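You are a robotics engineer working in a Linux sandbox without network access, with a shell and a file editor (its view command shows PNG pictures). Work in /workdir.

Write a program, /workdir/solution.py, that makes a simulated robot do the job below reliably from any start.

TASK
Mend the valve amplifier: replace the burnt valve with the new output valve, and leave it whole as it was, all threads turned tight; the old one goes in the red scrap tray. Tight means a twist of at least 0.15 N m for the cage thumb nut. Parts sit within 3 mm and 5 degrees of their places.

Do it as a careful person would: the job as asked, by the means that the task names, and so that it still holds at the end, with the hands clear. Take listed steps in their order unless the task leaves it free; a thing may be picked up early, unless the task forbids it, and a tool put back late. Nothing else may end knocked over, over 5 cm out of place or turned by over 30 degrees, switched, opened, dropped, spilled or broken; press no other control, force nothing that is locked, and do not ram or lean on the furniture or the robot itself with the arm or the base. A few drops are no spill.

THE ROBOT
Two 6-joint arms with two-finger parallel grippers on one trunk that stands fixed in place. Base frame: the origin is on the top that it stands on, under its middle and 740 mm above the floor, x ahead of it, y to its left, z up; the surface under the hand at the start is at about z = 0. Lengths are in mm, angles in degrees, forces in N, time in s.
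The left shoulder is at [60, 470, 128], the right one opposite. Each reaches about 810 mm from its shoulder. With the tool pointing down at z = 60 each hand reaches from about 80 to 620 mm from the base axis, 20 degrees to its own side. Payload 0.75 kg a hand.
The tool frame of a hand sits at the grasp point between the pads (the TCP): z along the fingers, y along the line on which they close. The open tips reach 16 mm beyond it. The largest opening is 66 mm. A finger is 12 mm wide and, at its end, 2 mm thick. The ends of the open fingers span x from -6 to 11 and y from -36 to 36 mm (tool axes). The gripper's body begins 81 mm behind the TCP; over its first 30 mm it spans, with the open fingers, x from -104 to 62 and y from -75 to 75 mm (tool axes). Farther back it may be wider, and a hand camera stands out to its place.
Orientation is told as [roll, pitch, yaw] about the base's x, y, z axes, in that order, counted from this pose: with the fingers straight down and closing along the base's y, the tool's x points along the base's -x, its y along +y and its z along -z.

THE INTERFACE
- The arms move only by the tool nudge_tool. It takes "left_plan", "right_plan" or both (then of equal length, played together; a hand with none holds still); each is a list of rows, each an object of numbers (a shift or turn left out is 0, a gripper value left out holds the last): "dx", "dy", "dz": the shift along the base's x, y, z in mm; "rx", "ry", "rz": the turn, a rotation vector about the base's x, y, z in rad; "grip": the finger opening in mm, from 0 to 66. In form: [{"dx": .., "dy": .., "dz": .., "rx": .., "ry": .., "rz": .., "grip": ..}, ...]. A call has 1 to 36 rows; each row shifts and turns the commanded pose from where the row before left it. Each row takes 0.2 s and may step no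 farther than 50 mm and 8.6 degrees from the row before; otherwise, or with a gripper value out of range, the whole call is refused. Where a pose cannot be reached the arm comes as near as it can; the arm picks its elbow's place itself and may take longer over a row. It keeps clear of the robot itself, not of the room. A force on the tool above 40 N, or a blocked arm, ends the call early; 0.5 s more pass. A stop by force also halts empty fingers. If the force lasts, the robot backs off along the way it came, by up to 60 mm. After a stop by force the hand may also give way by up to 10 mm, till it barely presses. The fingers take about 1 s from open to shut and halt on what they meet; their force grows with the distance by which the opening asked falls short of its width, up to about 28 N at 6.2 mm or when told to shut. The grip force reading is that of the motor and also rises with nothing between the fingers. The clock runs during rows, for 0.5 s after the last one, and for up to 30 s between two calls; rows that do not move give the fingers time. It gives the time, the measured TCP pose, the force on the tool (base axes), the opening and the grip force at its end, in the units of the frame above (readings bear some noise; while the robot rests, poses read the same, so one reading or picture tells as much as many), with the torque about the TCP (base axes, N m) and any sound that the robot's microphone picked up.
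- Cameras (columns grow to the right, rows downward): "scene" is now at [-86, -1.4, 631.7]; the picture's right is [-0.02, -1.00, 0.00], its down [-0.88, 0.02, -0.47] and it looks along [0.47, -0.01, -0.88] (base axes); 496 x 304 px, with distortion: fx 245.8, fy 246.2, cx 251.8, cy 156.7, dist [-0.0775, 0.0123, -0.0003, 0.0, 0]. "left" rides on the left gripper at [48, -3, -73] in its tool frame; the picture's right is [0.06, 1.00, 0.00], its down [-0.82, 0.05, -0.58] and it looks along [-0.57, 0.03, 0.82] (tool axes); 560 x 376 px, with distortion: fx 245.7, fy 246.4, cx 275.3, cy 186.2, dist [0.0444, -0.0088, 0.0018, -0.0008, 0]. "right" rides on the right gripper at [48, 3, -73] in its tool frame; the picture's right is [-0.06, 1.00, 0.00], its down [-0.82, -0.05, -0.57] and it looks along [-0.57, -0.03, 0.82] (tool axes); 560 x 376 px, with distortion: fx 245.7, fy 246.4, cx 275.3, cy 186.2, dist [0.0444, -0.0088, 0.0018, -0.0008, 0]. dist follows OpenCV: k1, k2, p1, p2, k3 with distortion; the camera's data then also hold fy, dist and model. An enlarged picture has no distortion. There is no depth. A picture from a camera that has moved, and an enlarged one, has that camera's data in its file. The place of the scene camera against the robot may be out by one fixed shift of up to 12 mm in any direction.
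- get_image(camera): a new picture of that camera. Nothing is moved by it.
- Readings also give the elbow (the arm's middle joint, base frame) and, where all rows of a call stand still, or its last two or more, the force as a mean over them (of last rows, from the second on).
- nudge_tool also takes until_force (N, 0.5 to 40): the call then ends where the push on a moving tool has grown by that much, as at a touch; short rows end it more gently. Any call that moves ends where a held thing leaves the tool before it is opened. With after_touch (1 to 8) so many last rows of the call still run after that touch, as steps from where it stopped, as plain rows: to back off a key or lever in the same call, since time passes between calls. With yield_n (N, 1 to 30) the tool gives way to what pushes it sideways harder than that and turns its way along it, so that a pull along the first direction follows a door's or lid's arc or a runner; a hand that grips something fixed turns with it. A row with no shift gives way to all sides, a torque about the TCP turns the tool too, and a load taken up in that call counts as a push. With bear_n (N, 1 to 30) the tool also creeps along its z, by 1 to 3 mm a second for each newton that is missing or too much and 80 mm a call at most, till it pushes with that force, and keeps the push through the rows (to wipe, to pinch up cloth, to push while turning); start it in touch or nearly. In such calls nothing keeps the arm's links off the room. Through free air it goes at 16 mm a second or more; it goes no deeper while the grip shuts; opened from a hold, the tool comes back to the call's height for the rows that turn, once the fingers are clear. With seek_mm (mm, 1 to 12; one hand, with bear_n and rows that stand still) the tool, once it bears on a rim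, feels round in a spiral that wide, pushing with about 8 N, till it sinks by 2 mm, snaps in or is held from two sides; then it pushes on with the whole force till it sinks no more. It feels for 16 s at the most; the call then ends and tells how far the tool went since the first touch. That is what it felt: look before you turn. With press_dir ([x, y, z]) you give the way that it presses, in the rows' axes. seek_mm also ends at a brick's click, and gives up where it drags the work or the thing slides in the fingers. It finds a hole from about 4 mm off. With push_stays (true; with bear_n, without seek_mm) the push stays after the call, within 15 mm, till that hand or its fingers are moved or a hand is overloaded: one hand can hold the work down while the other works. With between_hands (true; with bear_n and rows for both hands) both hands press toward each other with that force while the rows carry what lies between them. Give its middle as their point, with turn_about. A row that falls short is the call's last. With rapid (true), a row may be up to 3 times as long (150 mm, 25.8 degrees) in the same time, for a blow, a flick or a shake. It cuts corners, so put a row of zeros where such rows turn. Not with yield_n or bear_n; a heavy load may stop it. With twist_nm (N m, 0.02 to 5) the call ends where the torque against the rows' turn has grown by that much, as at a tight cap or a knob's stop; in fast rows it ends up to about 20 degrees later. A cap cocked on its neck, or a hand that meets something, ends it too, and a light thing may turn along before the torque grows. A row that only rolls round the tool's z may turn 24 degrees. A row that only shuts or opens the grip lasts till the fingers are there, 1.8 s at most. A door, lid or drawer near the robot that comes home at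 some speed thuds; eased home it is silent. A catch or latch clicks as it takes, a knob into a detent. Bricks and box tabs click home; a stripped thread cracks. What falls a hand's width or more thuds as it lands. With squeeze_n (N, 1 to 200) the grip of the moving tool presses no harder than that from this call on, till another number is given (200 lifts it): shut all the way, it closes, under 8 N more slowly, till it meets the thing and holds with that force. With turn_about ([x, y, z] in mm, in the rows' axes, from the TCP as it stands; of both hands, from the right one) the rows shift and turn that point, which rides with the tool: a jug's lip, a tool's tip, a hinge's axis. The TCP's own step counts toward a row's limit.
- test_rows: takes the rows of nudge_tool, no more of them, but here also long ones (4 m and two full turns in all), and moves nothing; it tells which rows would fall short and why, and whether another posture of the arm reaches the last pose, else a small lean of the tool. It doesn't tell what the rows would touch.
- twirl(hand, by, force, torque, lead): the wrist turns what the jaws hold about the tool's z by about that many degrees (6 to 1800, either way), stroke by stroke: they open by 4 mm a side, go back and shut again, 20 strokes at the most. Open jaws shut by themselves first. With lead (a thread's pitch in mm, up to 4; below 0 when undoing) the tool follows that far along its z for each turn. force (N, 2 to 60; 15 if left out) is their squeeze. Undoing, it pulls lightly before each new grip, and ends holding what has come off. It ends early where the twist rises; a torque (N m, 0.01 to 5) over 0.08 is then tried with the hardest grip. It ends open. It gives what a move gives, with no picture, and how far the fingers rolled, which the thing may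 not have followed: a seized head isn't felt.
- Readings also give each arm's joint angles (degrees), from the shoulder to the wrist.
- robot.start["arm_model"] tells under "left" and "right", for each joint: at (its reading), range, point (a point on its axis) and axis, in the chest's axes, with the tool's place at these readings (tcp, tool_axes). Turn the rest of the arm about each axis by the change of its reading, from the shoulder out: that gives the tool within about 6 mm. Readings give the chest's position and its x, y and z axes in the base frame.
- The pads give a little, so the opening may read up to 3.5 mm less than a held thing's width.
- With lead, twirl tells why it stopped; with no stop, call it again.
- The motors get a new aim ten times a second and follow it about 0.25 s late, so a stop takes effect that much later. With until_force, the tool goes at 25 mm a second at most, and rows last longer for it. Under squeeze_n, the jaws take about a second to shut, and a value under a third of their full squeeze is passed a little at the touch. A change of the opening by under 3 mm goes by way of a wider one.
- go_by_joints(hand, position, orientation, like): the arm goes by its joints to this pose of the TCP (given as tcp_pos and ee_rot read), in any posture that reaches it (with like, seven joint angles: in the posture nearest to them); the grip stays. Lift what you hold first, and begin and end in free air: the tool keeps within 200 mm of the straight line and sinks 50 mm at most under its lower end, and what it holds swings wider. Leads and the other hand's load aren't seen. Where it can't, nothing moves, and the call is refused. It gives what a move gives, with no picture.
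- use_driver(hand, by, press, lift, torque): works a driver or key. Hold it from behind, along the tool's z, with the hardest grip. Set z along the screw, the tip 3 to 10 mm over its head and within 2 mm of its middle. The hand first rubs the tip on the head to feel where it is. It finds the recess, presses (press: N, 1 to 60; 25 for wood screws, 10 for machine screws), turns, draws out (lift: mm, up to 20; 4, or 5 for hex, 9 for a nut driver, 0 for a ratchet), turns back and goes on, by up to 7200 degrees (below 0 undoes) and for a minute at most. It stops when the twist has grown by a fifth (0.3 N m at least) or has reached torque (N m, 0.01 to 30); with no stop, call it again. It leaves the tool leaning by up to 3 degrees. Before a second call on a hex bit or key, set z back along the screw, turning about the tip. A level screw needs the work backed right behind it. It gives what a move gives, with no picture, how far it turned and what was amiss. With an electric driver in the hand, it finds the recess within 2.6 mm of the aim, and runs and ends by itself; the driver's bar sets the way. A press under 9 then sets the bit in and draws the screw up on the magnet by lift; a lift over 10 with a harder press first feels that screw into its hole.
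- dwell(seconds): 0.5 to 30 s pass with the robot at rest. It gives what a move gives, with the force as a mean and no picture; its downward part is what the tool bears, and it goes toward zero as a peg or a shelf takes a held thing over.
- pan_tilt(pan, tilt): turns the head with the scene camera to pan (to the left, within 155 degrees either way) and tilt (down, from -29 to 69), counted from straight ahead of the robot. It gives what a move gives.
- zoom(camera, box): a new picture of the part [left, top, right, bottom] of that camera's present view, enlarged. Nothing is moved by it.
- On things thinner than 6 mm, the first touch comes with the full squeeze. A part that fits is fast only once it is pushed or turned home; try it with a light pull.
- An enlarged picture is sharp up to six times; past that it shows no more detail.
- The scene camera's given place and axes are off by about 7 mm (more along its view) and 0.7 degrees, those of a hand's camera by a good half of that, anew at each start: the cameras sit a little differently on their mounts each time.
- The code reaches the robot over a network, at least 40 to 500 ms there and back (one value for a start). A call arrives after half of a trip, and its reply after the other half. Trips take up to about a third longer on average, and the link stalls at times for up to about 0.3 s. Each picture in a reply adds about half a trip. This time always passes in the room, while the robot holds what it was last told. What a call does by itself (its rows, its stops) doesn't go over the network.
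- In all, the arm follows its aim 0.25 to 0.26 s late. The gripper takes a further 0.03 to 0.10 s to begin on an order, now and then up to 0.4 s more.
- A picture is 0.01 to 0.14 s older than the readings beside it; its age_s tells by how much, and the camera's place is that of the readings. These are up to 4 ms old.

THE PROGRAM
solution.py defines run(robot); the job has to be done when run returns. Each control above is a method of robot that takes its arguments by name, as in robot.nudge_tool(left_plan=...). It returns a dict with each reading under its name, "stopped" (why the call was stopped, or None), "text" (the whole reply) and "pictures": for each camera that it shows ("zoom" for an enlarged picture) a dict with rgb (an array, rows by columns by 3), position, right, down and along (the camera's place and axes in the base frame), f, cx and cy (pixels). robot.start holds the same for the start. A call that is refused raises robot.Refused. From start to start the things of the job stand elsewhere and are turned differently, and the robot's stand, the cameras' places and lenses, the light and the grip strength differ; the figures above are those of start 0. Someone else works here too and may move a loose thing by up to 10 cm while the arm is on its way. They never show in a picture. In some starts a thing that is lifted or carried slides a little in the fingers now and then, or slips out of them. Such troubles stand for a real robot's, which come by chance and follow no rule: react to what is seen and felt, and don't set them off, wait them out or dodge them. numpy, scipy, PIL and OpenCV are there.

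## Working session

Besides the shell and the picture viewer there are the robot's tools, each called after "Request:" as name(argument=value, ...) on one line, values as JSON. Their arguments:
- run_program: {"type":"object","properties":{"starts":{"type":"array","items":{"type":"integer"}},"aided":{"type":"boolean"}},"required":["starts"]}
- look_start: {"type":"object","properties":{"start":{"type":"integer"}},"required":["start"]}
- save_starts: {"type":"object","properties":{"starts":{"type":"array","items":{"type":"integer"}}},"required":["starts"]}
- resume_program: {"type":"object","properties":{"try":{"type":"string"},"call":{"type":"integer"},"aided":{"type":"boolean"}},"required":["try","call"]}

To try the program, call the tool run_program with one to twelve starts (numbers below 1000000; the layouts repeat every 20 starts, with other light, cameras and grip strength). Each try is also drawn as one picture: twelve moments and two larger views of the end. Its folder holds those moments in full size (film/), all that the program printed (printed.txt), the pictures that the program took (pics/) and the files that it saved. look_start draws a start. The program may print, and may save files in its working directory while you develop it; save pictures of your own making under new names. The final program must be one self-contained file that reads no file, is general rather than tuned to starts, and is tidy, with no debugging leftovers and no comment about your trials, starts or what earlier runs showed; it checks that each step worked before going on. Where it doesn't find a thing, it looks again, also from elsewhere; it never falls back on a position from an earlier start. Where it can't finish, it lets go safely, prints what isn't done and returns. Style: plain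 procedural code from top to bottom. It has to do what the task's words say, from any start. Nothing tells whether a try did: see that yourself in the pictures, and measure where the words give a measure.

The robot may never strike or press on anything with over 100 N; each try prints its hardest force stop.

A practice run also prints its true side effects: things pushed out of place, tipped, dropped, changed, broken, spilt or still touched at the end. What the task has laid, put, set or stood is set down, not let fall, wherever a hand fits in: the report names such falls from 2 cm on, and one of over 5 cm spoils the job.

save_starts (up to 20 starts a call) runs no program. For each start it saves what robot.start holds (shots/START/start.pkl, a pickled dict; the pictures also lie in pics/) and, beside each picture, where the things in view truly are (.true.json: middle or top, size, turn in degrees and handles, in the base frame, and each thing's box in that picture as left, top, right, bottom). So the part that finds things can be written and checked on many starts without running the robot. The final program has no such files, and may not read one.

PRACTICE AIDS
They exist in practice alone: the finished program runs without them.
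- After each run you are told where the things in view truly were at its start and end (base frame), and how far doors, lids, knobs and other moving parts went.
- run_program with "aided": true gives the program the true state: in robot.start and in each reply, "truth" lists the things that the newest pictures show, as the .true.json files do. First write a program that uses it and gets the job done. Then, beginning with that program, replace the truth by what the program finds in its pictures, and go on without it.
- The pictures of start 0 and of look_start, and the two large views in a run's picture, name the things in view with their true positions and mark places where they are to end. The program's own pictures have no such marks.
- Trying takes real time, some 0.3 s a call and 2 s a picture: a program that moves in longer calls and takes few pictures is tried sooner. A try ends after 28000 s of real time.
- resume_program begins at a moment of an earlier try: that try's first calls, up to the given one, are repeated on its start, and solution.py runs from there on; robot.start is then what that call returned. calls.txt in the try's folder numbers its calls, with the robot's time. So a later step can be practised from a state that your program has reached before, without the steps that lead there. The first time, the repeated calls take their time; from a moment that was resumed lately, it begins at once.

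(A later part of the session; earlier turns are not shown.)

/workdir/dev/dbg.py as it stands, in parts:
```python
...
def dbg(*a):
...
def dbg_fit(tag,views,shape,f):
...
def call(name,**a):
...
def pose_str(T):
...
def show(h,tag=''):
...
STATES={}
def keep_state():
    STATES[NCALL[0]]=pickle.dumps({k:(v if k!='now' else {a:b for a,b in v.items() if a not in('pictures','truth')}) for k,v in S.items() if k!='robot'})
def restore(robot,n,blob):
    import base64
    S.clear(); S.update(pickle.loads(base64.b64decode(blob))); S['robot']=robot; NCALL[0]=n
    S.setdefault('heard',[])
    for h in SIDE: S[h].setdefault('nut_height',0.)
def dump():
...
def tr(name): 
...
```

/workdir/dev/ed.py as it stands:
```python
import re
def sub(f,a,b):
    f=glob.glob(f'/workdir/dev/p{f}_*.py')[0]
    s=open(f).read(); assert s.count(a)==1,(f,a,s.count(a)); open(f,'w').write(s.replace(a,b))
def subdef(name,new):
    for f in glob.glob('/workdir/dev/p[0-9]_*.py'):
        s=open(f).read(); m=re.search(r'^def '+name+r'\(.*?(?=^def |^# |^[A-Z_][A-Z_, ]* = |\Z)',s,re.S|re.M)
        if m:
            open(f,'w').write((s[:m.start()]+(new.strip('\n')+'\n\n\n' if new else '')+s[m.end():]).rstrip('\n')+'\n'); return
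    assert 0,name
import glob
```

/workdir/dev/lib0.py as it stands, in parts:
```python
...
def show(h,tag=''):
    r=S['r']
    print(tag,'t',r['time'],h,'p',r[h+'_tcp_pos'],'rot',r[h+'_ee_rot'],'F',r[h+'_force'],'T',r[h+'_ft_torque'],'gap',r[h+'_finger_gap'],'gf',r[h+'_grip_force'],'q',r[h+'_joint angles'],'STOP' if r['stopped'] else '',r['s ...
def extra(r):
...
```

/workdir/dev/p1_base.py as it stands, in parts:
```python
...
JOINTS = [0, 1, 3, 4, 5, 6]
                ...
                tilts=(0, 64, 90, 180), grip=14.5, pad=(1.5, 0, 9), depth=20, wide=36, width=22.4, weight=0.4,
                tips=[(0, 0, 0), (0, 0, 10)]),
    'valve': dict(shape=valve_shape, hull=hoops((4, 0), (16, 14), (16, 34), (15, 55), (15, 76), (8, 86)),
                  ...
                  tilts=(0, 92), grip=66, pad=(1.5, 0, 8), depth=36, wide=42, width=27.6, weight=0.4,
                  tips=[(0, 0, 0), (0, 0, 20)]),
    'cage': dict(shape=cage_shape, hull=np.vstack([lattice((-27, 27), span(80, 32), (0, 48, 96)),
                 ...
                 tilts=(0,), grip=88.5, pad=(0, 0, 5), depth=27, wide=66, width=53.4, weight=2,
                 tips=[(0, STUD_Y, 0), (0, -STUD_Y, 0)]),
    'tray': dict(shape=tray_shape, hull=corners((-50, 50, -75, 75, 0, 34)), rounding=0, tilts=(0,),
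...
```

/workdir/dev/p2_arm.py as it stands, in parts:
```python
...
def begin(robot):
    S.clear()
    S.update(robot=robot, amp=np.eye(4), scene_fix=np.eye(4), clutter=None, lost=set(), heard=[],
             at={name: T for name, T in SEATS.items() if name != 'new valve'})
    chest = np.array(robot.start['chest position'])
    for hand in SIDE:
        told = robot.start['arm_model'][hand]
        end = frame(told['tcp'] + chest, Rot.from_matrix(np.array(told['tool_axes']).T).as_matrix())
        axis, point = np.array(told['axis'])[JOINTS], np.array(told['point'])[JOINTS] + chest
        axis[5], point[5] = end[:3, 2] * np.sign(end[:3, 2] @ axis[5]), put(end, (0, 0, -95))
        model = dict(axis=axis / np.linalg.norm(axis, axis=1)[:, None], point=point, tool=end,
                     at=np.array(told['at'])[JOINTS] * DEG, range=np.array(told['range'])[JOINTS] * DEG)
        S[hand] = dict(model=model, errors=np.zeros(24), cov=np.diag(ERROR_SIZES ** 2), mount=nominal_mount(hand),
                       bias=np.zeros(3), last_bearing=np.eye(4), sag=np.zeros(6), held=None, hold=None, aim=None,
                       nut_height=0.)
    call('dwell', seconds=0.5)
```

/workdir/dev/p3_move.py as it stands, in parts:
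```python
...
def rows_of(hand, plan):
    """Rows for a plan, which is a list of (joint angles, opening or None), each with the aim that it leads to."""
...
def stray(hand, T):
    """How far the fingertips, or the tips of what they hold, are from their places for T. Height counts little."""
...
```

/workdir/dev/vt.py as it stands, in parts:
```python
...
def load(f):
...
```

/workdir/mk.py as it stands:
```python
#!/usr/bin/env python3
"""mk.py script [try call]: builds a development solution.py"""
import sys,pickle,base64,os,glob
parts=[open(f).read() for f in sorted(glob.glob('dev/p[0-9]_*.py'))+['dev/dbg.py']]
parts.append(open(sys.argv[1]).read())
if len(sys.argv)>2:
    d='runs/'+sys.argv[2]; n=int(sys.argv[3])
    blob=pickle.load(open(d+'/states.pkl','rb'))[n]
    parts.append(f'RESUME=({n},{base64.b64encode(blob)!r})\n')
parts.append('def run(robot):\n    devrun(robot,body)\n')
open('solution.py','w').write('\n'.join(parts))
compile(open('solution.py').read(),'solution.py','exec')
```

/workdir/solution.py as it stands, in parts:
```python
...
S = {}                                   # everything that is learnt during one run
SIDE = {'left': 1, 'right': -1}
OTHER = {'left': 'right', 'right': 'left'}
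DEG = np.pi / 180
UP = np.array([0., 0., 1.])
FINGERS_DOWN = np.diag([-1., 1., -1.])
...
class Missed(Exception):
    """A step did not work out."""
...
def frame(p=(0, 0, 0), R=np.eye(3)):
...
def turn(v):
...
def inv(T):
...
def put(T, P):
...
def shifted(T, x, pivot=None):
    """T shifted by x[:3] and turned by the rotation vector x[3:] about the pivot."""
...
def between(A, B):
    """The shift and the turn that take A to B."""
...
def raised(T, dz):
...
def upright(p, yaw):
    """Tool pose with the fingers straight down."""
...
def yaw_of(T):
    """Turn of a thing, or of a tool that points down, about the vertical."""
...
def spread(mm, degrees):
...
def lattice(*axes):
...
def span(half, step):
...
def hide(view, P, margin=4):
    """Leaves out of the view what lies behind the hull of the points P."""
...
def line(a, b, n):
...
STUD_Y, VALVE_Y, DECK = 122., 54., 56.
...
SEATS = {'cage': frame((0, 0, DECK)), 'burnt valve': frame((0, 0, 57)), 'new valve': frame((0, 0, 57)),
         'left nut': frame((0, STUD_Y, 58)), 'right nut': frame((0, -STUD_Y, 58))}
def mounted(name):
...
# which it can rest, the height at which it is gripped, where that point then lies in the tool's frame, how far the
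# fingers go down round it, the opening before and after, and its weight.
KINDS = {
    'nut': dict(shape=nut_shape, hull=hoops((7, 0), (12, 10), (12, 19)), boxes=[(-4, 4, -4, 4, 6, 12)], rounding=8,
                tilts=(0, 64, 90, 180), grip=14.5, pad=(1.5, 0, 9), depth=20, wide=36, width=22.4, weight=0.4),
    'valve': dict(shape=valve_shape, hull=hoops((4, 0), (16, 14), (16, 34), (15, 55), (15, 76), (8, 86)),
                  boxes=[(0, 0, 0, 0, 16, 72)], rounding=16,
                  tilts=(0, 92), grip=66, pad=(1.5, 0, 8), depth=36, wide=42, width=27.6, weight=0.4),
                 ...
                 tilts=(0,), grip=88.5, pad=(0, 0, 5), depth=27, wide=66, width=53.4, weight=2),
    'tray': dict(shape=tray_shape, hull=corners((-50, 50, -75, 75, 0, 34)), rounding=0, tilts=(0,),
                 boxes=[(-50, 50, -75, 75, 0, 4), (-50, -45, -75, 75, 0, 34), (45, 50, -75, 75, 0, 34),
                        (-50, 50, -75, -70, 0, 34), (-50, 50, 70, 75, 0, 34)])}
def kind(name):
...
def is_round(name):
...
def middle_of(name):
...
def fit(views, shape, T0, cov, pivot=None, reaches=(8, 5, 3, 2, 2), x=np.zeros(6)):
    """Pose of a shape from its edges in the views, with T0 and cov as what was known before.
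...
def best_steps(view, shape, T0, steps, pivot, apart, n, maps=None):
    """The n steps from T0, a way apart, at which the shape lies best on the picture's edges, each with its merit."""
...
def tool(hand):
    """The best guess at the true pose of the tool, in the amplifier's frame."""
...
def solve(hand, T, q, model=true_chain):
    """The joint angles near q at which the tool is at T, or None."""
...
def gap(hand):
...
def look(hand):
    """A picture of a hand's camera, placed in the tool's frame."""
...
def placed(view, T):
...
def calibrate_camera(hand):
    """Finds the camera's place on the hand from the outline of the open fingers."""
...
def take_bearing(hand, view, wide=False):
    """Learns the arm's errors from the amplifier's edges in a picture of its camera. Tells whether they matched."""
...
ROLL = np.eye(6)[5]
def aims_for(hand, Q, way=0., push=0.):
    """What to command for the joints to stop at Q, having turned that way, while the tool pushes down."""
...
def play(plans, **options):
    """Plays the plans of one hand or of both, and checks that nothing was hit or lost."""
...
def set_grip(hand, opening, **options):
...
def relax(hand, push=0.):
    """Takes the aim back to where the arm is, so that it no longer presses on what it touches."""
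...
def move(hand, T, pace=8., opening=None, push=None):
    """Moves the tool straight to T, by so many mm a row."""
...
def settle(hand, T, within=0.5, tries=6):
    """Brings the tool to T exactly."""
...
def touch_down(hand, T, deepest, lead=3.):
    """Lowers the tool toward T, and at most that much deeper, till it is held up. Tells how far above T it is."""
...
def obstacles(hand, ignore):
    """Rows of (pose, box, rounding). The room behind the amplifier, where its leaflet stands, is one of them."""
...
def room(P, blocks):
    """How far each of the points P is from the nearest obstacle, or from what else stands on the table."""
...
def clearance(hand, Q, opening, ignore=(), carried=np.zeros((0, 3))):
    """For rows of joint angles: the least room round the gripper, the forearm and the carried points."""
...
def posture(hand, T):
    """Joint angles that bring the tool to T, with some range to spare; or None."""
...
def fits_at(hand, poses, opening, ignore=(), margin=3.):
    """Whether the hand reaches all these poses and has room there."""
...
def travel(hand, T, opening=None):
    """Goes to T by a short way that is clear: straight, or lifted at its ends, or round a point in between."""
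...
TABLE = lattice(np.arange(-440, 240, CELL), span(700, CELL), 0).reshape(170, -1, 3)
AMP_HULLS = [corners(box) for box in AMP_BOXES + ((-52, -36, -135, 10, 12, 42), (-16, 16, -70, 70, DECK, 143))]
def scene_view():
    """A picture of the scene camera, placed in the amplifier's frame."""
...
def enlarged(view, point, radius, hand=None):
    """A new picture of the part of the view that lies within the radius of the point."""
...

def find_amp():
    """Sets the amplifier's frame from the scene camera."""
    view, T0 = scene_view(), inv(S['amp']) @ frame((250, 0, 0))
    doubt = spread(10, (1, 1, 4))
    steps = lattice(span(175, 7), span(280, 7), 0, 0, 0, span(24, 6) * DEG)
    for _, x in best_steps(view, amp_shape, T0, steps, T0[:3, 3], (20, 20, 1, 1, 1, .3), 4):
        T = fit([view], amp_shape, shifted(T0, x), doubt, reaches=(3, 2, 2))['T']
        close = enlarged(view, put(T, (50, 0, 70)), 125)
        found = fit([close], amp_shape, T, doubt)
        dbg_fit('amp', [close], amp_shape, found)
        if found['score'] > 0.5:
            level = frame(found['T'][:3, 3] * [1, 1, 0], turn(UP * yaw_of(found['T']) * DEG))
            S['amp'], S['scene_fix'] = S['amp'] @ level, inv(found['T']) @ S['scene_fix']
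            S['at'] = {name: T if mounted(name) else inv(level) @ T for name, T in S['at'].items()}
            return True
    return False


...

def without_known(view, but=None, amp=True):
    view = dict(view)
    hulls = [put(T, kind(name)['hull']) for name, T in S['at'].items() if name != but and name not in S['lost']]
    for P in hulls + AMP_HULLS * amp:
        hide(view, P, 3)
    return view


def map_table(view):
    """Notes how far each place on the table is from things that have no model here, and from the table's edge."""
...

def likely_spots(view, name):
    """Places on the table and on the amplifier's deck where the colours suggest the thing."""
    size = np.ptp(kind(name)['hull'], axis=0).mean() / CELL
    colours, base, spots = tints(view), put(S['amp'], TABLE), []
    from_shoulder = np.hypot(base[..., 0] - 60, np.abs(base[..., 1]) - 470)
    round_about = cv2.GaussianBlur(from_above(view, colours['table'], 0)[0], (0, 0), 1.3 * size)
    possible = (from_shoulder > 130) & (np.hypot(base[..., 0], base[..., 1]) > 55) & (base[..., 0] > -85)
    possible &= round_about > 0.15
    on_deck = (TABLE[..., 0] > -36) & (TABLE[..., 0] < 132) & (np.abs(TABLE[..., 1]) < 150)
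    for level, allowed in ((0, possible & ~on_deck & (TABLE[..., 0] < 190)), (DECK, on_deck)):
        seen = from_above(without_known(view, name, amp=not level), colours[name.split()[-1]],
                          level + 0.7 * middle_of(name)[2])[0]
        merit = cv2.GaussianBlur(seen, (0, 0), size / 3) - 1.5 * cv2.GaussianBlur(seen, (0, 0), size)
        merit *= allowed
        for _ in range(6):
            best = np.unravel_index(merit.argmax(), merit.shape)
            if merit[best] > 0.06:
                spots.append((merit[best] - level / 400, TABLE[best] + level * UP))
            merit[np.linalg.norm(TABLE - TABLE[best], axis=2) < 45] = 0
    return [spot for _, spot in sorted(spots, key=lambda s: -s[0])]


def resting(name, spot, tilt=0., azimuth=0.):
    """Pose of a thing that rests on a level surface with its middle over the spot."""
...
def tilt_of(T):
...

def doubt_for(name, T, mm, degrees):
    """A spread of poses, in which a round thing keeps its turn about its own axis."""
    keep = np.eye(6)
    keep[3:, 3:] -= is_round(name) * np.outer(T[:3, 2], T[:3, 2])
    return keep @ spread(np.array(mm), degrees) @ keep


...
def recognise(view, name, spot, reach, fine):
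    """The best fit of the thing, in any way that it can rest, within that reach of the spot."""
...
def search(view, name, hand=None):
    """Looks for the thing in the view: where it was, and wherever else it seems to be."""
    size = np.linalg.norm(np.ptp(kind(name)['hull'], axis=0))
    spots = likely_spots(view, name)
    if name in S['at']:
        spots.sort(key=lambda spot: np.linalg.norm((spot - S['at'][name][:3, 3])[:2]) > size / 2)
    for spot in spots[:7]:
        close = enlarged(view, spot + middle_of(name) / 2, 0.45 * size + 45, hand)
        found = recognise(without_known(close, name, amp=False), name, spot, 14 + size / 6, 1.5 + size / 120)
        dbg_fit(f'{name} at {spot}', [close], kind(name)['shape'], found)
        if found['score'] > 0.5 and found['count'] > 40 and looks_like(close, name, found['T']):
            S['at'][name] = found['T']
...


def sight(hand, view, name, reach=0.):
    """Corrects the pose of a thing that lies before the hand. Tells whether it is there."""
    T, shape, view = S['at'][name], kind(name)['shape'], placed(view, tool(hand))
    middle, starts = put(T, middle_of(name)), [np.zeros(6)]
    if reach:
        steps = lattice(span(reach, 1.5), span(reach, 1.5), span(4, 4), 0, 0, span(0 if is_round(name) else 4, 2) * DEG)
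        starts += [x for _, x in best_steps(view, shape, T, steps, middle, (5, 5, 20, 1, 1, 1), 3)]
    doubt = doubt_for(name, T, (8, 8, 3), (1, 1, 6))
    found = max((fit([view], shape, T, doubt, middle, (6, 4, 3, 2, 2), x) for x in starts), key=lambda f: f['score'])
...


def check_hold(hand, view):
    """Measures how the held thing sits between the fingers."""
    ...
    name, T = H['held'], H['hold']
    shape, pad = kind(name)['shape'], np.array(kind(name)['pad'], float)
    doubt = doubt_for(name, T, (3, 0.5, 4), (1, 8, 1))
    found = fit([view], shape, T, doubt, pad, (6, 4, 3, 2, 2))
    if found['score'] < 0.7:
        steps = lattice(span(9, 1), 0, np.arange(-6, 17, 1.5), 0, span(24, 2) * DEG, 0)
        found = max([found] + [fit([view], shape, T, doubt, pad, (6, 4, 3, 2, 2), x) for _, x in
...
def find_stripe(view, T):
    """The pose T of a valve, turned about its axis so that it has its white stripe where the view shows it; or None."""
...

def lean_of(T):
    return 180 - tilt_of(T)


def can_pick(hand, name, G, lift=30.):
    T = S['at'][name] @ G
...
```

```bash
cd /workdir; rm -rf dev_bak3; cp -r dev dev_bak3; cat > /tmp/edit1.py <<'EOF'
exec(open('/workdir/dev/ed.py').read())
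# ---- base
sub(1, """# fingers go down round it, the opening before and after, and its weight.""",
 """# fingers go down round it, the opening before and after, its weight, the points that have to meet their places, and
# how far one picture can be trusted on its height and tilt.""")
sub(1, "tips=[(0, 0, 0), (0, 0, 10)]),", "tips=[(0, 0, 0), (0, 0, 10)], trust=0.05),")
sub(1, "tips=[(0, 0, 0), (0, 0, 20)]),", "tips=[(0, 0, 0), (0, 0, 20)], trust=1),")
sub(1, "tips=[(0, STUD_Y, 0), (0, -STUD_Y, 0)]),", "tips=[(0, STUD_Y, 0), (0, -STUD_Y, 0)], trust=1),")
sub(1, "rounding=0, tilts=(0,),\n                 boxes=[(-50, 50", "rounding=0, tilts=(0,), trust=1,\n                 boxes=[(-50, 50")
# ---- seeing
subdef('find_amp', '''
def spot_amp():
    """Sets the amplifier's frame from the scene camera. Tells whether the amplifier is there."""
    view, T0 = scene_view(), inv(S['amp']) @ frame((250, 0, 0))
    doubt = spread(10, (1, 1, 4))
    steps = lattice(span(196, 7), span(280, 7), 0, 0, 0, span(24, 6) * DEG)
    for _, x in best_steps(view, amp_shape, T0, steps, T0[:3, 3], (20, 20, 1, 1, 1, .3), 4):
        T = fit([view], amp_shape, shifted(T0, x), doubt, reaches=(3, 2, 2))['T']
        close = enlarged(view, put(T, (50, 0, 70)), 125)
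        found = fit([close], amp_shape, T, doubt)
        dbg_fit('amp', [close], amp_shape, found)
        if found['score'] > 0.5:
            level = frame(found['T'][:3, 3] * [1, 1, 0], turn(UP * yaw_of(found['T']) * DEG))
            dbg('amp moved by', level[:3, 3], yaw_of(level))
            S['amp'], S['scene_fix'] = S['amp'] @ level, inv(found['T']) @ S['scene_fix']
            S['at'] = {name: T if mounted(name) else inv(level) @ T for name, T in S['at'].items()}
            for hand in SIDE:
                S[hand]['cov'][6:12, 6:12] += spread(1.5, 0.15)
            return True
    return False


def find_amp():
    for pan, tilt in ((0, 62), (0, 56), (18, 62), (-18, 62)):
        call('pan_tilt', pan=pan, tilt=tilt)
        if spot_amp():
            return
    raise Missed('the amplifier is not to be seen')
''')
subdef('without_known', '''
def without_known(view, but=(), amp=True):
    view = dict(view)
    hulls = [put(T, kind(name)['hull']) for name, T in S['at'].items() if name not in S['lost'].union(but)]
    for P in hulls + AMP_HULLS * amp:
        hide(view, P, 3)
    return view
''')
sub(4, "without_known(view, name, amp=not level)", "without_known(view, related(name), amp=not level)")
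sub(4, '''def likely_spots(view, name):''', '''def related(name):
    """The thing, with what it may lie in or hold."""
    return [name] + ['tray'] * (name == 'burnt valve' or name in S['lost'])


def in_tray(point):
    return 'tray' in S['at'] and (np.abs(put(inv(S['at']['tray']), point)) < [45, 70, 40]).all()


def likely_spots(view, name):''')
sub(4, "spots.append((merit[best] - level / 400, TABLE[best] + level * UP))",
 "floor = 4 * (name != 'tray' and in_tray(TABLE[best]))\n                spots.append((merit[best] - level / 400, TABLE[best] + (level + floor) * UP))")
sub(4, "recognise(without_known(close, name, amp=False), name,", "recognise(without_known(close, related(name), amp=False), name,")
sub(4, """    spots = likely_spots(view, name)
    if name in S['at']:""", """    spots = likely_spots(view, name)
    if name in S['lost']:
        spots = spots[:5] + [SEATS[name][:3, 3]]
    if name in S['at']:""")
sub(4, "doubt = doubt_for(name, T, (8, 8, 3), (1, 1, 6))", "doubt = doubt_for(name, T, (8, 8, 3 * trust + lean_of(tool(hand)) / 25), (1, 1, 6))")
sub(4, "middle, starts = put(T, middle_of(name)), [np.zeros(6)]", "middle, starts, trust = put(T, middle_of(name)), [np.zeros(6)], kind(name)['trust']")
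sub(4, "steps = lattice(span(reach, 1.5), span(reach, 1.5), span(4, 4), 0, 0, span(0 if is_round(name) else 4, 2) * DEG)",
 "turns = span(0 if is_round(name) and tilt_of(T) < 20 else 4, 2) * DEG\n        steps = lattice(span(reach, 1.5), span(reach, 1.5), span(4, 4) * trust, 0, 0, turns)")
sub(4, """    doubt = doubt_for(name, T, (3, 0.5, 4), (1, 8, 1))""", """    doubt = doubt_for(name, T, (3, 0.5, 4 * trust), (1, 8 * trust, 1))""")
sub(4, "shape, pad = kind(name)['shape'], np.array(kind(name)['pad'], float)", "shape, pad, trust = kind(name)['shape'], np.array(kind(name)['pad'], float), kind(name)['trust']")
sub(4, "steps = lattice(span(9, 1), 0, np.arange(-6, 17, 1.5), 0, span(24, 2) * DEG, 0)", "steps = lattice(span(9, 1), 0, np.arange(-6, 17, 1.5) * trust, 0, span(24, 2) * DEG * trust, 0)")
sub(4, '''def doubt_for(name, T, mm, degrees):''', '''def lean_of(T):
    return 180 - tilt_of(T)


def doubt_for(name, T, mm, degrees):''')
EOF
python3 /tmp/edit1.py
cat > dev/p5_job.py <<'EOF'
# ---------------------------------------------------------------- looking round

def holder_of(name):
    return next((hand for hand in SIDE if S[hand]['held'] == name), None)


def stand_by(hand):
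    """Takes an empty hand out to its side, where it hides nothing."""
    T = inv(S['amp']) @ upright((270, 340 * SIDE[hand], 260), -60 * SIDE[hand])
    if not S[hand]['held'] and np.linalg.norm(between(tool(hand), T)[:3]) > 30:
        travel(hand, T)


def look_closer(name):
    """Looks for a thing with the hands' cameras, from one place after the other."""
    for (x, y, yaw), hand in itertools.product(((-60, 260, -100), (60, 260, -60), (-130, 220, -90)), SIDE):
        T = upright((x, y * SIDE[hand], 200), yaw * SIDE[hand])
        if not S[hand]['held'] and fits_at(hand, [T], 66, margin=20):
            travel(hand, T, 66)
            view = look(hand)
            take_bearing(hand, view)
            found = search(placed(view, tool(hand)), name, hand)
            stand_by(hand)
            if found:
                return
    raise Missed(f'the {name} is nowhere to be seen')


def survey(*needed):
    """Looks where the loose things are now, and what is free on the table. The needed things have to be found."""
    for hand in SIDE:
        stand_by(hand)
    view = scene_view()
    loose = [name for name in dict.fromkeys([*S['at'], *needed]) if not mounted(name) and not holder_of(name)]
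    unseen = [name for name in sorted(loose, key=lambda name: name in S['lost']) if not search(view, name)]
    map_table(view)
    for name in needed:
        if name in unseen:
            look_closer(name)
            map_table(view)
    dbg('survey', {n: pose_str(S['at'][n]) for n in loose if n not in unseen}, 'unseen', unseen)


# ---------------------------------------------------------------- picking up and setting down

def grasp(name, azimuth, pitch=0.):
    """Pose of the tool in the thing's frame: it closes across the thing's axis and leans about that line."""
    R = turn(UP * azimuth * DEG) @ turn((0, pitch * DEG, 0)) @ FINGERS_DOWN
    return frame(kind(name)['grip'] * UP, R) @ frame(-np.array(kind(name)['pad']))


def grasps(name):
    """Ways to take hold of the thing as it rests now; the upright ones first, and those that close across the row."""
    T = S['at'][name]
    leans = sorted(span(50, 10), key=abs)
    if not is_round(name):
        return [grasp(name, azimuth) for azimuth in (-90, 90)]
    if tilt_of(T) > 135:
        return [frame(-7 * UP) @ grasp(name, azimuth, pitch) for pitch in (130, 135) for azimuth in range(0, 360, 20)]
    if tilt_of(T) > 20:
        up = np.degrees(np.arctan2(T[2, 1], T[2, 0]))
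        return [grasp(name, up + 90 - 90 * s, s * (tilt_of(T) + lean)) for lean in leans for s in (1, -1)]
    own = -yaw_of(T) * name.endswith('nut')
    azimuths = sorted(range(-180, 180, 15), key=lambda a: abs(abs(a) - 90))
    return [grasp(name, own + azimuth, lean) for lean in leans[:9] for azimuth in azimuths]


def backed(T, mm):
    return T @ frame((0, 0, -mm))


def can_pick(hand, name, G):
    T = S['at'][name] @ G
    return fits_at(hand, [T, backed(T, kind(name)['depth']), raised(T, 45)], kind(name)['wide'], [name],
                   1. if T[2, 3] < 30 else 4.)


def pick(hand, name, G):
    """Comes near the thing, makes sure of its place, and takes hold of it."""
    H, K = S[hand], kind(name)
    stand_by(OTHER[hand])
    far = backed(S['at'][name] @ G, K['depth'] + 30)
    travel(hand, far if fits_at(hand, [far], K['wide'], margin=8) else backed(far, -30), K['wide'])
    for reach in (18, 0):
        view = look(hand)
        if not take_bearing(hand, view) and mounted(name):
            raise Missed('the amplifier is not where it was')
        if not mounted(name) and not sight(hand, view, name, reach):
            raise Missed(f'the {name} is not where it was')
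        settle(hand, backed(S['at'][name] @ G, K['depth']), 1.5 if reach else 0.7)
    move(hand, S['at'][name] @ G, 6)
    settle(hand, S['at'][name] @ G, 1.2, 2)
    set_grip(hand, 0, squeeze_n=200)
    show(hand, 'shut')
    if abs(gap(hand) - K['width']) > 2.5:
        set_grip(hand, K['wide'])
        move(hand, backed(tool(hand), K['depth']))
        raise Missed(f'the fingers did not get the {name}')
    H['held'], H['hold'] = name, inv(tool(hand)) @ S['at'].pop(name)
    H['hold'][1, 3] -= put(H['hold'], K['grip'] * UP)[1]


def lift(hand):
    """Lifts what the hand has gripped out of whatever holds it lightly, and looks how it hangs."""
    here = tool(hand)
    for pull in (3, 7, 11, 16, 22):
        move(hand, raised(here, 5), 2, push=-pull)
        show(hand, 'pull')
        if tool(hand)[2, 3] > here[2, 3] + 5:
            move(hand, raised(here, 18), 5)
            return check_hold(hand, look(hand))
    name = S[hand]['held']
    let_go(hand, SEATS[name] if np.linalg.norm(between(here @ S[hand]['hold'], SEATS[name])[:3]) < 4 else None)
    raise Missed(f'the {name} does not come away')


def let_go(hand, T=None):
    """Opens the fingers and draws them back. T is where the thing now is, if that is known exactly."""
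    H = S[hand]
    relax(hand, 2)
    name, H['held'], here = H['held'], None, tool(hand)
    S['at'][name] = here @ H['hold'] if T is None else T
    set_grip(hand, kind(name)['wide'])
    move(hand, backed(here, kind(name)['depth'] + 5), 7)


def over(hand, T, height):
    """Pose of the tool that has the held thing so high over the pose T."""
    return raised(T @ inv(S[hand]['hold']), height)


def line_up(hand, T, height, within):
    """Brings the held thing exactly over the pose T, as the hand's camera shows the two."""
    for _ in range(3):
        view = look(hand)
        if not take_bearing(hand, view) and within < 1 and not take_bearing(hand, view, wide=True):
            raise Missed('the amplifier is not where it was')
        check_hold(hand, view)
        miss = stray(hand, over(hand, T, height))
        settle(hand, over(hand, T, height), within)
        if miss < within + 1:
            break


def aside(T, k, step):
    """The k-th pose on a spiral round T, for a part that does not go in at once."""
    return shifted(T, np.r_[step * np.sqrt(k) * np.array([np.cos(2.4 * k), np.sin(2.4 * k)]), 0, 0, 0, 0])


PARKING = {'left nut': (-30, 200, 0), 'right nut': (-30, -200, 0), 'cage': (60, 320, 0),
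           'new valve': (-100, -120, 0), 'burnt valve': (-100, -120, 0)}


def free_spots(name, tilt):
    """Places on the table with room for the thing; those that are roomy and near its parking place first."""
    spots = TABLE[::4, ::4].reshape(-1, 3)
    far = np.linalg.norm(spots - PARKING[name], axis=1)
    spots, far = spots[far < 400], far[far < 400]
    foot = kind(name)['hull'][::2] * [1, 1, 0] + 10 * UP
    space = room(spots[:, None] + foot, obstacles('left', [name])).min(1) - (tilt > 0) * middle_of(name)[2]
    found = []
    for k in np.argsort(far - 2 * np.minimum(space, 50)):
        if space[k] > 18 and len(found) < 150 and all(np.linalg.norm(spots[k] - spot) > 20 for spot in found):
            found.append(spots[k])
    return found


def place_for(hand, name, T, G, tilt, spots):
    """A pose with that tilt at which the hand can set down the thing that is at T and gripped by G; or None."""
    turns = [np.eye(4)]
    if is_round(name):
        spin = frame(R=turn(UP * -np.arctan2(G[1, 2], G[0, 2])))
        turns = [resting(name, np.zeros(3), tilt, yaw) @ spin for yaw in range(0, 360, 30)]
        turns.sort(key=lambda R: np.linalg.norm(between(T, R)[3:]))
    for spot, R in itertools.product(spots[:len(spots) // len(turns) + 10], turns):
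        there = frame(spot) @ R @ G
        if fits_at(hand, [there, raised(there, 40), backed(there, kind(name)['depth'] + 5)], kind(name)['wide'], [name],
                   2. if there[2, 3] < 30 else 8.):
            return frame(spot) @ R
    return None


def set_down(hand, T):
    travel(hand, over(hand, T, 20))
    line_up(hand, T, 12, 2)
    touch_down(hand, over(hand, T, 0), (-2, -5, -8))
    let_go(hand)


def park(hand):
    """Sets the held thing down on a free place of the table, upright if the hand can."""
    name, hold = S[hand]['held'], S[hand]['hold']
    for tilt in kind(name)['tilts'][:3]:
        T = place_for(hand, name, tool(hand) @ hold, inv(hold), tilt, free_spots(name, tilt))
        if T is not None:
            return set_down(hand, T)
    raise Missed(f'there is no room for the {name}')


def rearrange(name):
    """Takes a thing that rests badly to its parking place, and sets it down as nearly upright as one grip allows."""
    T = S['at'][name]
    ways = [(hand, G) for G in grasps(name) for hand in SIDE if can_pick(hand, name, G)]
    for tilt in (90,) if tilt_of(T) > 135 else kind(name)['tilts'][:3]:
        spots = free_spots(name, tilt)
        ways.sort(key=lambda way: max(lean_of(T @ way[1]), abs(lean_of(way[1]) - tilt)))
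        for hand, G in ways[:12]:
            place = place_for(hand, name, T, G, tilt, spots)
            if place is not None:
                dbg('rearrange', name, hand, pose_str(T), 'tool', pose_str(T @ G), 'to', pose_str(place), pose_str(place @ G))
                pick(hand, name, G)
                lift(hand)
                return set_down(hand, place)
    raise Missed(f'the {name} is out of reach')


def take(name, hands, suits):
    """Picks the thing up by a grip that suits what comes next, after setting it down anew if need be.
    Gives the hand that holds it."""
    for _ in range(5):
        if holder_of(name):
            return holder_of(name)
        survey(name)
        if name != 'new valve' or tilt_of(S['at'][name]) < 20 and turn_to_stripe(name):
            for G, hand in itertools.product(grasps(name), hands):
                if suits(hand, G) and can_pick(hand, name, G):
                    dbg('take', name, hand, pose_str(S['at'][name] @ G))
                    pick(hand, name, G)
                    lift(hand)
                    return hand
        rearrange(name)
    raise Missed(f'there is no good grip on the {name}')


# ---------------------------------------------------------------- the thumb nuts

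STROKE, STROKES_A_TURN, THREAD = 44., 8.6, 6.


def nut_pose(hand, height=0.):
    """Pose of the tool for its nut on the stud, or so high over it. The fingers have room there for a stroke."""
    return raised(SEATS[hand + ' nut'], np.clip(S[hand]['nut_height'], 0, THREAD) + height) @ grasp('nut', -90 * SIDE[hand])


def strokes(hands, way, n):
    """Each hand turns its nut by n strokes, loose for way 1 and tight for way -1, and ends holding it."""
    plans, middles = {}, {}
    for hand in hands:
        middles[hand] = q = solve(hand, nut_pose(hand), S[hand]['q'])
        aim, half = aims_for(hand, q)[0], ROLL * way * SIDE[hand] * STROKE / 2 * DEG
        here = np.r_[aim[:5], S[hand]['q'][5]]
        plans[hand] = [(here, None)]
        for _ in range(n):
            plans[hand] += [(here, 29), (aim - half, None), (aim - half, None), (aim - half, 0)] + [(aim + half, None)] * 2
            here = aim + half
    play(plans)
    for hand, q in middles.items():
        show(hand, f"strokes {S[hand]['nut_height']:.1f}")
        if abs(gap(hand) - KINDS['nut']['width']) > 2.5:
            raise Missed(f'the fingers did not get the {hand} nut')
        S[hand]['sag'][1:3] += 0.3 * np.clip(q - S[hand]['q'], -.3 * DEG, .3 * DEG)[1:3]
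        S[hand]['nut_height'] += way * n / STROKES_A_TURN


def comes_free(hand):
    """Pulls lightly on the nut in the fingers, and tells whether it rose."""
    here = tool(hand)
    move(hand, raised(here, 4), 2, push=-7)
    show(hand, 'pulled')
    if tool(hand)[2, 3] > here[2, 3] + 4:
        return True
    move(hand, here, push=0)
    return False


def go_to_nut(hand):
    travel(hand, nut_pose(hand, 60), 29)
    for height in (26, 24):
        if not take_bearing(hand, look(hand)) and height == 26:
            raise Missed('the amplifier is not where it was')
        settle(hand, nut_pose(hand, height))
    move(hand, nut_pose(hand), 6)
    settle(hand, nut_pose(hand), 1, 2)


def leave_nut(hand):
    set_grip(hand, 29)
    move(hand, nut_pose(hand, 30))


def undo_nuts():
    """Both hands turn their nuts nearly off; then one after the other takes its nut away."""
    for hand in SIDE:
        if S[hand]['held']:
            park(hand)
    hands = [hand for hand in SIDE if mounted(hand + ' nut')]
    for hand in hands:
        go_to_nut(hand)
    while hands and max(S[hand]['nut_height'] for hand in hands) < THREAD - 1:
        strokes(hands, 1, 3)
    for hand in hands:
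        H, name = S[hand], hand + ' nut'
        for _ in range(16):
            strokes([hand], 1, 2)
            if H['nut_height'] > THREAD - 0.2 and comes_free(hand):
                break
        else:
            raise Missed(f'the {name} does not come off')
        H['held'], H['hold'] = name, inv(grasp(name, -90 * SIDE[hand]))
        del S['at'][name]
        move(hand, raised(tool(hand), 10))
        park(hand)
        stand_by(hand)


def start_thread(hand):
    """Sets the held nut on its stud and gives it a first turn, till a light pull no longer lifts it."""
    H, name = S[hand], hand + ' nut'
    seat = SEATS[name]
    H['hold'] = H['hold'] @ frame(R=turn(UP * DEG * (yaw_of(over(hand, seat, 0)) + 90 * SIDE[hand] - STROKE / 2)))
    travel(hand, over(hand, seat, 24))
    for k in range(6):
        line_up(hand, aside(seat, k, 1), 15, 0.5)
        dbg(tr('cage thumb nut'))
        touch_down(hand, over(hand, aside(seat, k, 1), 0), (7, 3))
        q = S[hand]['q']
        turned = q - ROLL * SIDE[hand] * STROKE * DEG
        play({hand: [(aim, None) for aim in aims_for(hand, np.array([q, q, turned, turned]), push=12)]})
        show(hand, 'first turn'); dbg(tr('cage thumb nut'))
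        if not comes_free(hand):
            S['at'][name], H['held'], H['nut_height'] = seat, None, THREAD
            return
        move(hand, over(hand, seat, 17))
    park(hand)
    raise Missed(f'the {name} does not take the thread')


def put_nuts_on():
    for hand in SIDE:
        name = hand + ' nut'
        if not mounted(name):
            take(name, [hand], lambda _, G: lean_of(G) < 5)
            start_thread(hand)
            strokes([hand], -1, 4)
            leave_nut(hand)


def tighten_nuts():
    """Both hands turn their nuts down, till the twist has stayed well over that of free turning."""
    for hand in SIDE:
        go_to_nut(hand)
    hands, last = list(SIDE), {hand: [] for hand in SIDE}
    for _ in range(50):
        strokes(hands, -1, 3 if min(S[hand]['nut_height'] for hand in hands) > 0.4 else 1)
        for hand in hands:
            twists = S[hand]['free_twists'] if S[hand]['nut_height'] > 0.4 else last[hand]
            twists.append(S['now'][hand + '_ft_torque'][2])
        hands = [hand for hand in hands
                 if len(last[hand]) < 6 or np.mean(last[hand][-4:]) - np.median(S[hand]['free_twists']) < 0.17]
        if not hands:
            break
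    dbg('twists', {h: (S[h]['free_twists'], last[h]) for h in SIDE}, tr('cage thumb nut'))
    for hand in SIDE:
        leave_nut(hand)
    if hands:
        raise Missed('a thumb nut does not come tight')


# ---------------------------------------------------------------- the cage

def over_valves(hand):
    return (np.abs((tool(hand) @ S[hand]['hold'])[:2, 3]) < 25).all()


def take_cage_off():
    seat = SEATS['cage']
    if not holder_of('cage') and not mounted('cage'):
        survey('cage')
        if S['at']['cage'][2, 3] < DECK / 2:
            return
    hand = take('cage', SIDE, lambda hand, G: True)
    if over_valves(hand):
        move(hand, over(hand, seat, 30), 5, push=0)
        move(hand, over(hand, seat, 104), 10)
    park(hand)


def put_cage_back():
    def suits(hand, G):
        return fits_at(hand, [seat @ G, raised(seat @ G, 104)], 66, ['cage'])

    seat = SEATS['cage']
    if mounted('cage'):
        return
    hand = take('cage', SIDE, suits)
    if not over_valves(hand):
        travel(hand, over(hand, seat, 104))
        line_up(hand, seat, 100, 2)
    move(hand, over(hand, seat, 16), 7)
    for k in range(10):
        line_up(hand, aside(seat, k, 0.8), 15, 0.6)
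        if touch_down(hand, over(hand, aside(seat, k, 0.8), 0), (8, 3, -3)) < 3:
            check_hold(hand, look(hand))
            dbg(put(tool(hand) @ S[hand]['hold'], KINDS['cage']['tips']), tr('valve cage'))
            if put(tool(hand) @ S[hand]['hold'], KINDS['cage']['tips'])[:, 2].max() < DECK + 4:
                return let_go(hand, seat)
        move(hand, over(hand, seat, 15), 3, push=0)
    raise Missed('the cage does not go over its studs')


# ---------------------------------------------------------------- the valves

def way_into_tray(hand, G):
    """For a valve gripped by G: the tool's poses when its tip meets the tray's floor and when it lies; or None."""
    tray = S['at']['tray']
    across = G[:3, 1] * [1, 1, 0] / np.hypot(G[0, 1], G[1, 1])
    own = np.array([across, np.cross(UP, across), UP])
    ways = []
    for lean, end, side, shift in itertools.product(range(90, 20, -10), (1, -1), (1, -1), (0, -12)):
        R, flat = (tray[:3, :3] @ turn((-end * a * DEG, 0, 0)) @ np.diag([side, side, 1]) @ own for a in (lean, 90))
        first = frame(put(tray, (shift, -end * 40, 4)) - (KINDS['valve']['hull'] @ R[2]).min() * UP, R)
        slide = (flat - R) @ (66 * UP) * [1, 1, 0] + (20 - put(first, 66 * UP)[2]) * UP
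        ways.append((90 - lean + 1.2 * max(0, lean_of(first @ G) - 25), first @ G, frame(slide) @ first @ G))
    for _, first, last in sorted(ways, key=lambda way: way[0]):
        if lean_of(first) < 60 and fits_at(hand, [last, first, raised(first, 45)], 36, ['burnt valve']):
            return first, last
    return None


def lay_in_tray(hand):
    """Lowers the valve on its tip and lets it swing down between the fingers, till it lies."""
    for _ in range(3):
        way = way_into_tray(hand, inv(S[hand]['hold']))
        if way is None:
            park(hand)
            raise Missed('there is no way into the tray')
        travel(hand, raised(way[0], 45))
        view, tray = look(hand), S['at']['tray']
        take_bearing(hand, view)
        check_hold(hand, view)
        if not sight(hand, view, 'tray', 12) and not search(scene_view(), 'tray'):
            park(hand)
            raise Missed('the tray is not where it was')
        if np.linalg.norm(between(tray, S['at']['tray'])[:2]) < 6:
            break
        map_table(scene_view())
    first, last = way_into_tray(hand, inv(S[hand]['hold'])) or way
    move(hand, raised(first, 4))
    set_grip(hand, 0, squeeze_n=9)
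    for k in np.linspace(0, 1, 5):
        move(hand, shifted(first, between(first, last) * [*[np.sin(k * np.pi / 2)] * 2, k, 0, 0, 0]), 4, push=1)
        show(hand, 'laying')
    let_go(hand, resting('valve', put(tool(hand), KINDS['valve']['pad']) * [1, 1, 0], 90, yaw_of(S['at']['tray']) + 90))
    set_grip(hand, 42, squeeze_n=200)


def is_scrapped():
    name = 'burnt valve'
    if mounted(name) or holder_of(name):
        return False
    survey('tray', name)
    return in_tray(put(S['at'][name], middle_of(name)))


def scrap_burnt_valve():
    def suits(hand, G):
        return (not mounted(name) or abs(G[0, 1]) > 0.9) and way_into_tray(hand, G) is not None

    name = 'burnt valve'
    if not is_scrapped():
        hand = take(name, ['right', 'left'], suits)
        if np.linalg.norm((tool(hand) @ S[hand]['hold'])[:2, 3]) < 10:
            move(hand, over(hand, SEATS[name], 32), 5)
        lay_in_tray(hand)
        dbg(tr('burnt valve'))
        if not is_scrapped():
            raise Missed('the burnt valve is not in the tray')


def turn_to_stripe(name):
    """Finds which way the white stripe of a standing valve faces, from one side after the other. Tells if it did."""
    view = scene_view()
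    T = find_stripe(enlarged(view, put(S['at'][name], 40 * UP), 65), S['at'][name])
    eye = put(inv(S['at'][name]), view['T'][:3, 3])
    for side in np.degrees(np.arctan2(eye[1], eye[0])) + np.array([120, -120, 180, 60, -60, 0]):
        if T is not None:
            break
        for pitch, hand in itertools.product((0, -15, 15, -30), SIDE):
            spy = S['at'][name] @ backed(grasp(name, side + 180, pitch), 50) @ frame((22, 0, 0))
            if fits_at(hand, [spy], 66, margin=12):
                stand_by(OTHER[hand])
                travel(hand, spy, 66)
                view = look(hand)
                take_bearing(hand, view)
                if not sight(hand, view, name, 18):
                    raise Missed(f'the {name} is not where it was')
                close = enlarged(placed(view, tool(hand)), put(S['at'][name], 25 * UP), 30, hand)
                T = find_stripe(close, S['at'][name])
                break
    if T is not None:
        S['at'][name] = T
        dbg('valve', pose_str(T), tr('output valve'))
    return T is not None


def fit_new_valve():
    def suits(hand, G):
        return fits_at(hand, [seat @ G, raised(seat @ G, 40), backed(seat @ G, 42)], 42, [name], 4)

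    name, seat = 'new valve', SEATS['new valve']
    if mounted(name):
        return
    hand = take(name, sorted(SIDE, key=lambda h: -SIDE[h] * S['at'].get(name, seat)[1, 3]), suits)
    travel(hand, over(hand, seat, 30))
    for k in range(8):
        aim = aside(seat, k, 0.5) @ frame(R=turn(UP * (0, 0, 5, -5)[k % 4] * DEG))
        line_up(hand, aim, 19, 0.5)
        dbg(tr('output valve'))
        S['heard'].clear()
        if touch_down(hand, over(hand, aim, 0), (11, 6, 2)) < 10:
            for push in (6, 12, 16):
                move(hand, over(hand, seat, 0), 3, push=push)
                show(hand, 'press')
            check_hold(hand, look(hand))
            above = (tool(hand) @ S[hand]['hold'])[2, 3] - seat[2, 3]
            dbg('above', above, S['heard'], tr('output valve'))
            if above < (4 if 'snap' in ' '.join(S['heard']) else 1.5):
                return let_go(hand, seat)
        move(hand, raised(tool(hand), 8), 3, push=-6)
        move(hand, over(hand, seat, 22), 4)
    park(hand)
    raise Missed('the new valve does not go into its socket')


# ---------------------------------------------------------------- the job

def get_ready():
    """Finds the amplifier and the loose things, and learns where the hands and their cameras truly are."""
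    for hand, s in SIDE.items():
        q = posture(hand, inv(S['amp']) @ upright((270, 340 * s, 290), -60 * s))
        call('go_by_joints', hand=hand, position=[270, 340 * s, 290], orientation=[0, 0, -60 * s],
             like=np.insert(q / DEG, 2, 0).tolist())
        S[hand]['aim'] = q
        set_grip(hand, 66)
    find_amp()
    survey('tray', 'new valve')
    for hand, s in SIDE.items():
        for x, y, z in ((20, 150, 250), (-20, 190, 270), (10, 120, 280), (-50, 150, 250)):
            known = calibrate_camera(hand)
            move(hand, upright((x, y * s, z), -90 * s), 25)
            if known and take_bearing(hand, look(hand), wide=True):
                break
        else:
            raise Missed(f'the {hand} hand does not find its bearings')


def draw_back():
    """Takes the empty hands away from whatever they are at."""
    for hand in SIDE:
        if not S[hand]['held'] and S[hand]['aim'] is not None:
            relax(hand)
            set_grip(hand, min(max(gap(hand) + 7, 29), 66), squeeze_n=200)
            if clearance(hand, S[hand]['q'], gap(hand))[0] < 20:
                move(hand, backed(tool(hand), 35))
    for hand in SIDE:
        if S[hand]['aim'] is not None and S['clutter'] is not None:
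            stand_by(hand)


def regroup():
    """After a mishap: finds the amplifier anew, and takes what has fallen on to it to the table."""
    draw_back()
    if S['clutter'] is not None and not any(S[hand]['held'] for hand in SIDE):
        find_amp()
        fallen = list(S['lost'])
        survey(*fallen)
        for name in fallen:
            if name.endswith('nut') and S['at'][name][2, 3] > DECK / 2:
                rearrange(name)


def look_over():
    """Sees that the cage and its nuts are in their places, and the burnt valve in the tray."""
    scrap_burnt_valve()
    find_amp()


def give_up():
    for hand in SIDE:
        if S[hand]['held'] == 'cage' and over_valves(hand):
            touch_down(hand, over(hand, SEATS['cage'], 0), (8, 3, -3))
            let_go(hand)
        elif S[hand]['held']:
            park(hand)
    draw_back()


STEPS = ((get_ready, 'finding the parts'), (undo_nuts, 'undoing the thumb nuts'), (take_cage_off, 'taking the cage off'),
         (scrap_burnt_valve, 'laying the burnt valve in the tray'), (fit_new_valve, 'fitting the new valve'),
         (put_cage_back, 'putting the cage back'), (put_nuts_on, 'putting the thumb nuts on'),
         (tighten_nuts, 'tightening the thumb nuts'), (look_over, 'the last check'))


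def attempt(what, *actions):
    """Does the actions in turn, and tells whether all went well."""
    try:
        for action in actions:
            action()
    except (Missed, S['robot'].Refused) as trouble:
        print(f'{what}: {trouble}')
        dbg('TROUBLE', what, trouble)
        return False
    return True


def do_steps(steps):
    for k, (step, what) in enumerate(steps):
        dbg('STEP', what, S['now']['time'])
        if not attempt(what, step) and not any(attempt(what, regroup, step) for _ in range(6)):
            any(attempt('letting go', give_up) for _ in range(3))
            print('Not done: ' + ', '.join(what for _, what in steps[k:]) + '.')
            return
    print('The amplifier is mended.')
EOF
python3 - <<'EOF'
exec(open('/workdir/dev/ed.py').read())
sub(2,"nut_height=0.)","nut_height=0., free_twists=[])")
s=open('/workdir/dev/dbg.py').read().replace("for h in SIDE: S[h].setdefault('nut_height',0.)","for h in SIDE: S[h].setdefault('nut_height',0.); S[h].setdefault('free_twists',[])")
open('/workdir/dev/dbg.py','w').write(s)
EOF
cat > dev/g1.py <<'EOF'
def body():
    do_steps(STEPS)
EOF
./mk.py dev/g1.py; python3 -m pyflakes solution.py 2>&1 | head; ls -la runs/023_start0/*.pkl; df -h /workdir | tail -1
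```

```text
python3.13: No module named pyflakes
-rw-r--r-- 1 agent agent 17229353 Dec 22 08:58 runs/023_start0/log.pkl
-rw-r--r-- 1 agent agent     9386 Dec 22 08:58 runs/023_start0/poses.pkl
-rw-r--r-- 1 agent agent 37487896 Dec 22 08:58 runs/023_start0/states.pkl
/dev/vda        252G  2.0G   80G   3% /
```

```bash
cd /workdir; python3 - <<'EOF'
s=open('/workdir/dev/dbg.py').read()
s=s.replace("""    STATES[NCALL[0]]=pickle.dumps({k:(v if k!='now' else {a:b for a,b in v.items() if a not in('pictures','truth')}) for k,v in S.items() if k!='robot'})""",
"""    import zlib
    d={k:(v if k!='now' else {a:b for a,b in v.items() if a not in('pictures','truth')}) for k,v in S.items() if k!='robot'}
    if d['clutter'] is not None: d['clutter']=np.clip(d['clutter'],0,255).astype(np.uint8)
    STATES[NCALL[0]]=zlib.compress(pickle.dumps(d),1)""")
s=s.replace("S.clear(); S.update(pickle.loads(base64.b64decode(blob)));","import zlib; blob=base64.b64decode(blob)\n    S.clear(); S.update(pickle.loads(zlib.decompress(blob) if blob[0]==0x78 else blob)); S['clutter']=None if S['clutter'] is None else S['clutter']*1.;")
open('/workdir/dev/dbg.py','w').write(s)
s=open('/workdir/dev/off.py').read()
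s+='''
def state(run,n):
    import zlib
    b=pickle.load(open(f'/workdir/runs/{run}/states.pkl','rb'))[n]
    S.clear(); S.update(pickle.loads(zlib.decompress(b) if b[0]==0x78 else b))
    if S['clutter'] is not None: S['clutter']=S['clutter']*1.
    S.setdefault('heard',[])
    for h in SIDE: S[h].setdefault('nut_height',0.); S[h].setdefault('free_twists',[])
def pose_str(T):
    R=T[:3,:3]@FINGERS_DOWN if T[2,2]<0 else T[:3,:3]
    y=yaw_of(T); tilt=Rot.from_matrix(R@turn(-UP*y*DEG)).as_rotvec()/DEG
    return f'{T[:3,3]} tilt {tilt[:2]} yaw {y:.1f}'
def tr(n): return ''
'''
open('/workdir/dev/off.py','w').write(s)
EOF
cat > dev/mock.py <<'EOF'
# planning test with ideal arms and ideal eyes
exec(open('/workdir/dev/off.py').read())
VERB=[1]
def dbg(*a):
    if VERB[0] and a[0] not in('settled','touched','survey') and (VERB[0]>1 or a[0]!='travel'): print(*[f'{x:.2f}' if isinstance(x,(float,np.floating)) else x for x in a])
class R0:
    class Refused(Exception): pass
def near_thing(hand):
    for n,T in S['at'].items():
        if n!='tray' and np.linalg.norm(put(T,kind(n)['grip']*UP)-put(tool(hand),kind(n)['pad']))<9: return n
def setgap(hand,o):
    if o is None: return
    n=S[hand]['held'] or near_thing(hand)
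    S['now'][hand+'_finger_gap']=kind(n)['width'] if o==0 and n else o
def play(plans,**k):
    for h,p in plans.items():
        rows_of(h,p)
        for a,o in p: setgap(h,o)
        S['now'][h+'_ft_torque']=[0,0,.4 if S[h]['nut_height']<0.2 else .1]
def follow(hand,Q,opening=None,push=None):
    S[hand]['q']=Q[-1]; S[hand]['aim']=Q[-1]; setgap(hand,opening)
    if push and push<0:
        if S[hand]['held'] and not (S[hand]['held'].endswith('nut') and tool(hand)[2,3]>60) or not S[hand]['held']:
            S[hand]['q']=solve(hand,raised(tool(hand),3),Q[-1])
def call(name,**a):
    if name=='go_by_joints': S[a['hand']]['q']=np.array(a['like'])[JOINTS]*DEG
def look(hand): return dict(T=np.eye(4))
def scene_view(): return dict(T=inv(S['amp'])@frame((-86,0,630)))
def enlarged(v,*a): return v
def take_bearing(*a,**k): return True
def sight(*a): return True
def check_hold(*a): return True
def calibrate_camera(h): return True
def find_amp(): pass
def map_table(v): pass
def search(v,name,hand=None): S['lost'].discard(name); return name in S['at']
def find_stripe(v,T): return T
def touch_down(hand,T,hs): move(hand,T); return 0
def fresh():
    state('018_start0',19); S['robot']=R0
EOF
cat > /tmp/t.py <<'EOF'
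exec(open('/workdir/dev/mock.py').read())
fresh(); VERB[0]=2; t=time.time(); do_steps(STEPS); print(time.time()-t)
EOF
python3 /tmp/t.py 2>&1 | cut -c1-220
```

```text
Traceback (most recent call last):
  File "/tmp/t.py", line 2, in <module>
    fresh(); VERB[0]=2; t=time.time(); do_steps(STEPS); print(time.time()-t)
    ~~~~~^^
  File "<string>", line 40, in fresh
  File "<string>", line 27, in state
FileNotFoundError: [Errno 2] No such file or directory: '/workdir/runs/018_start0/states.pkl'
```

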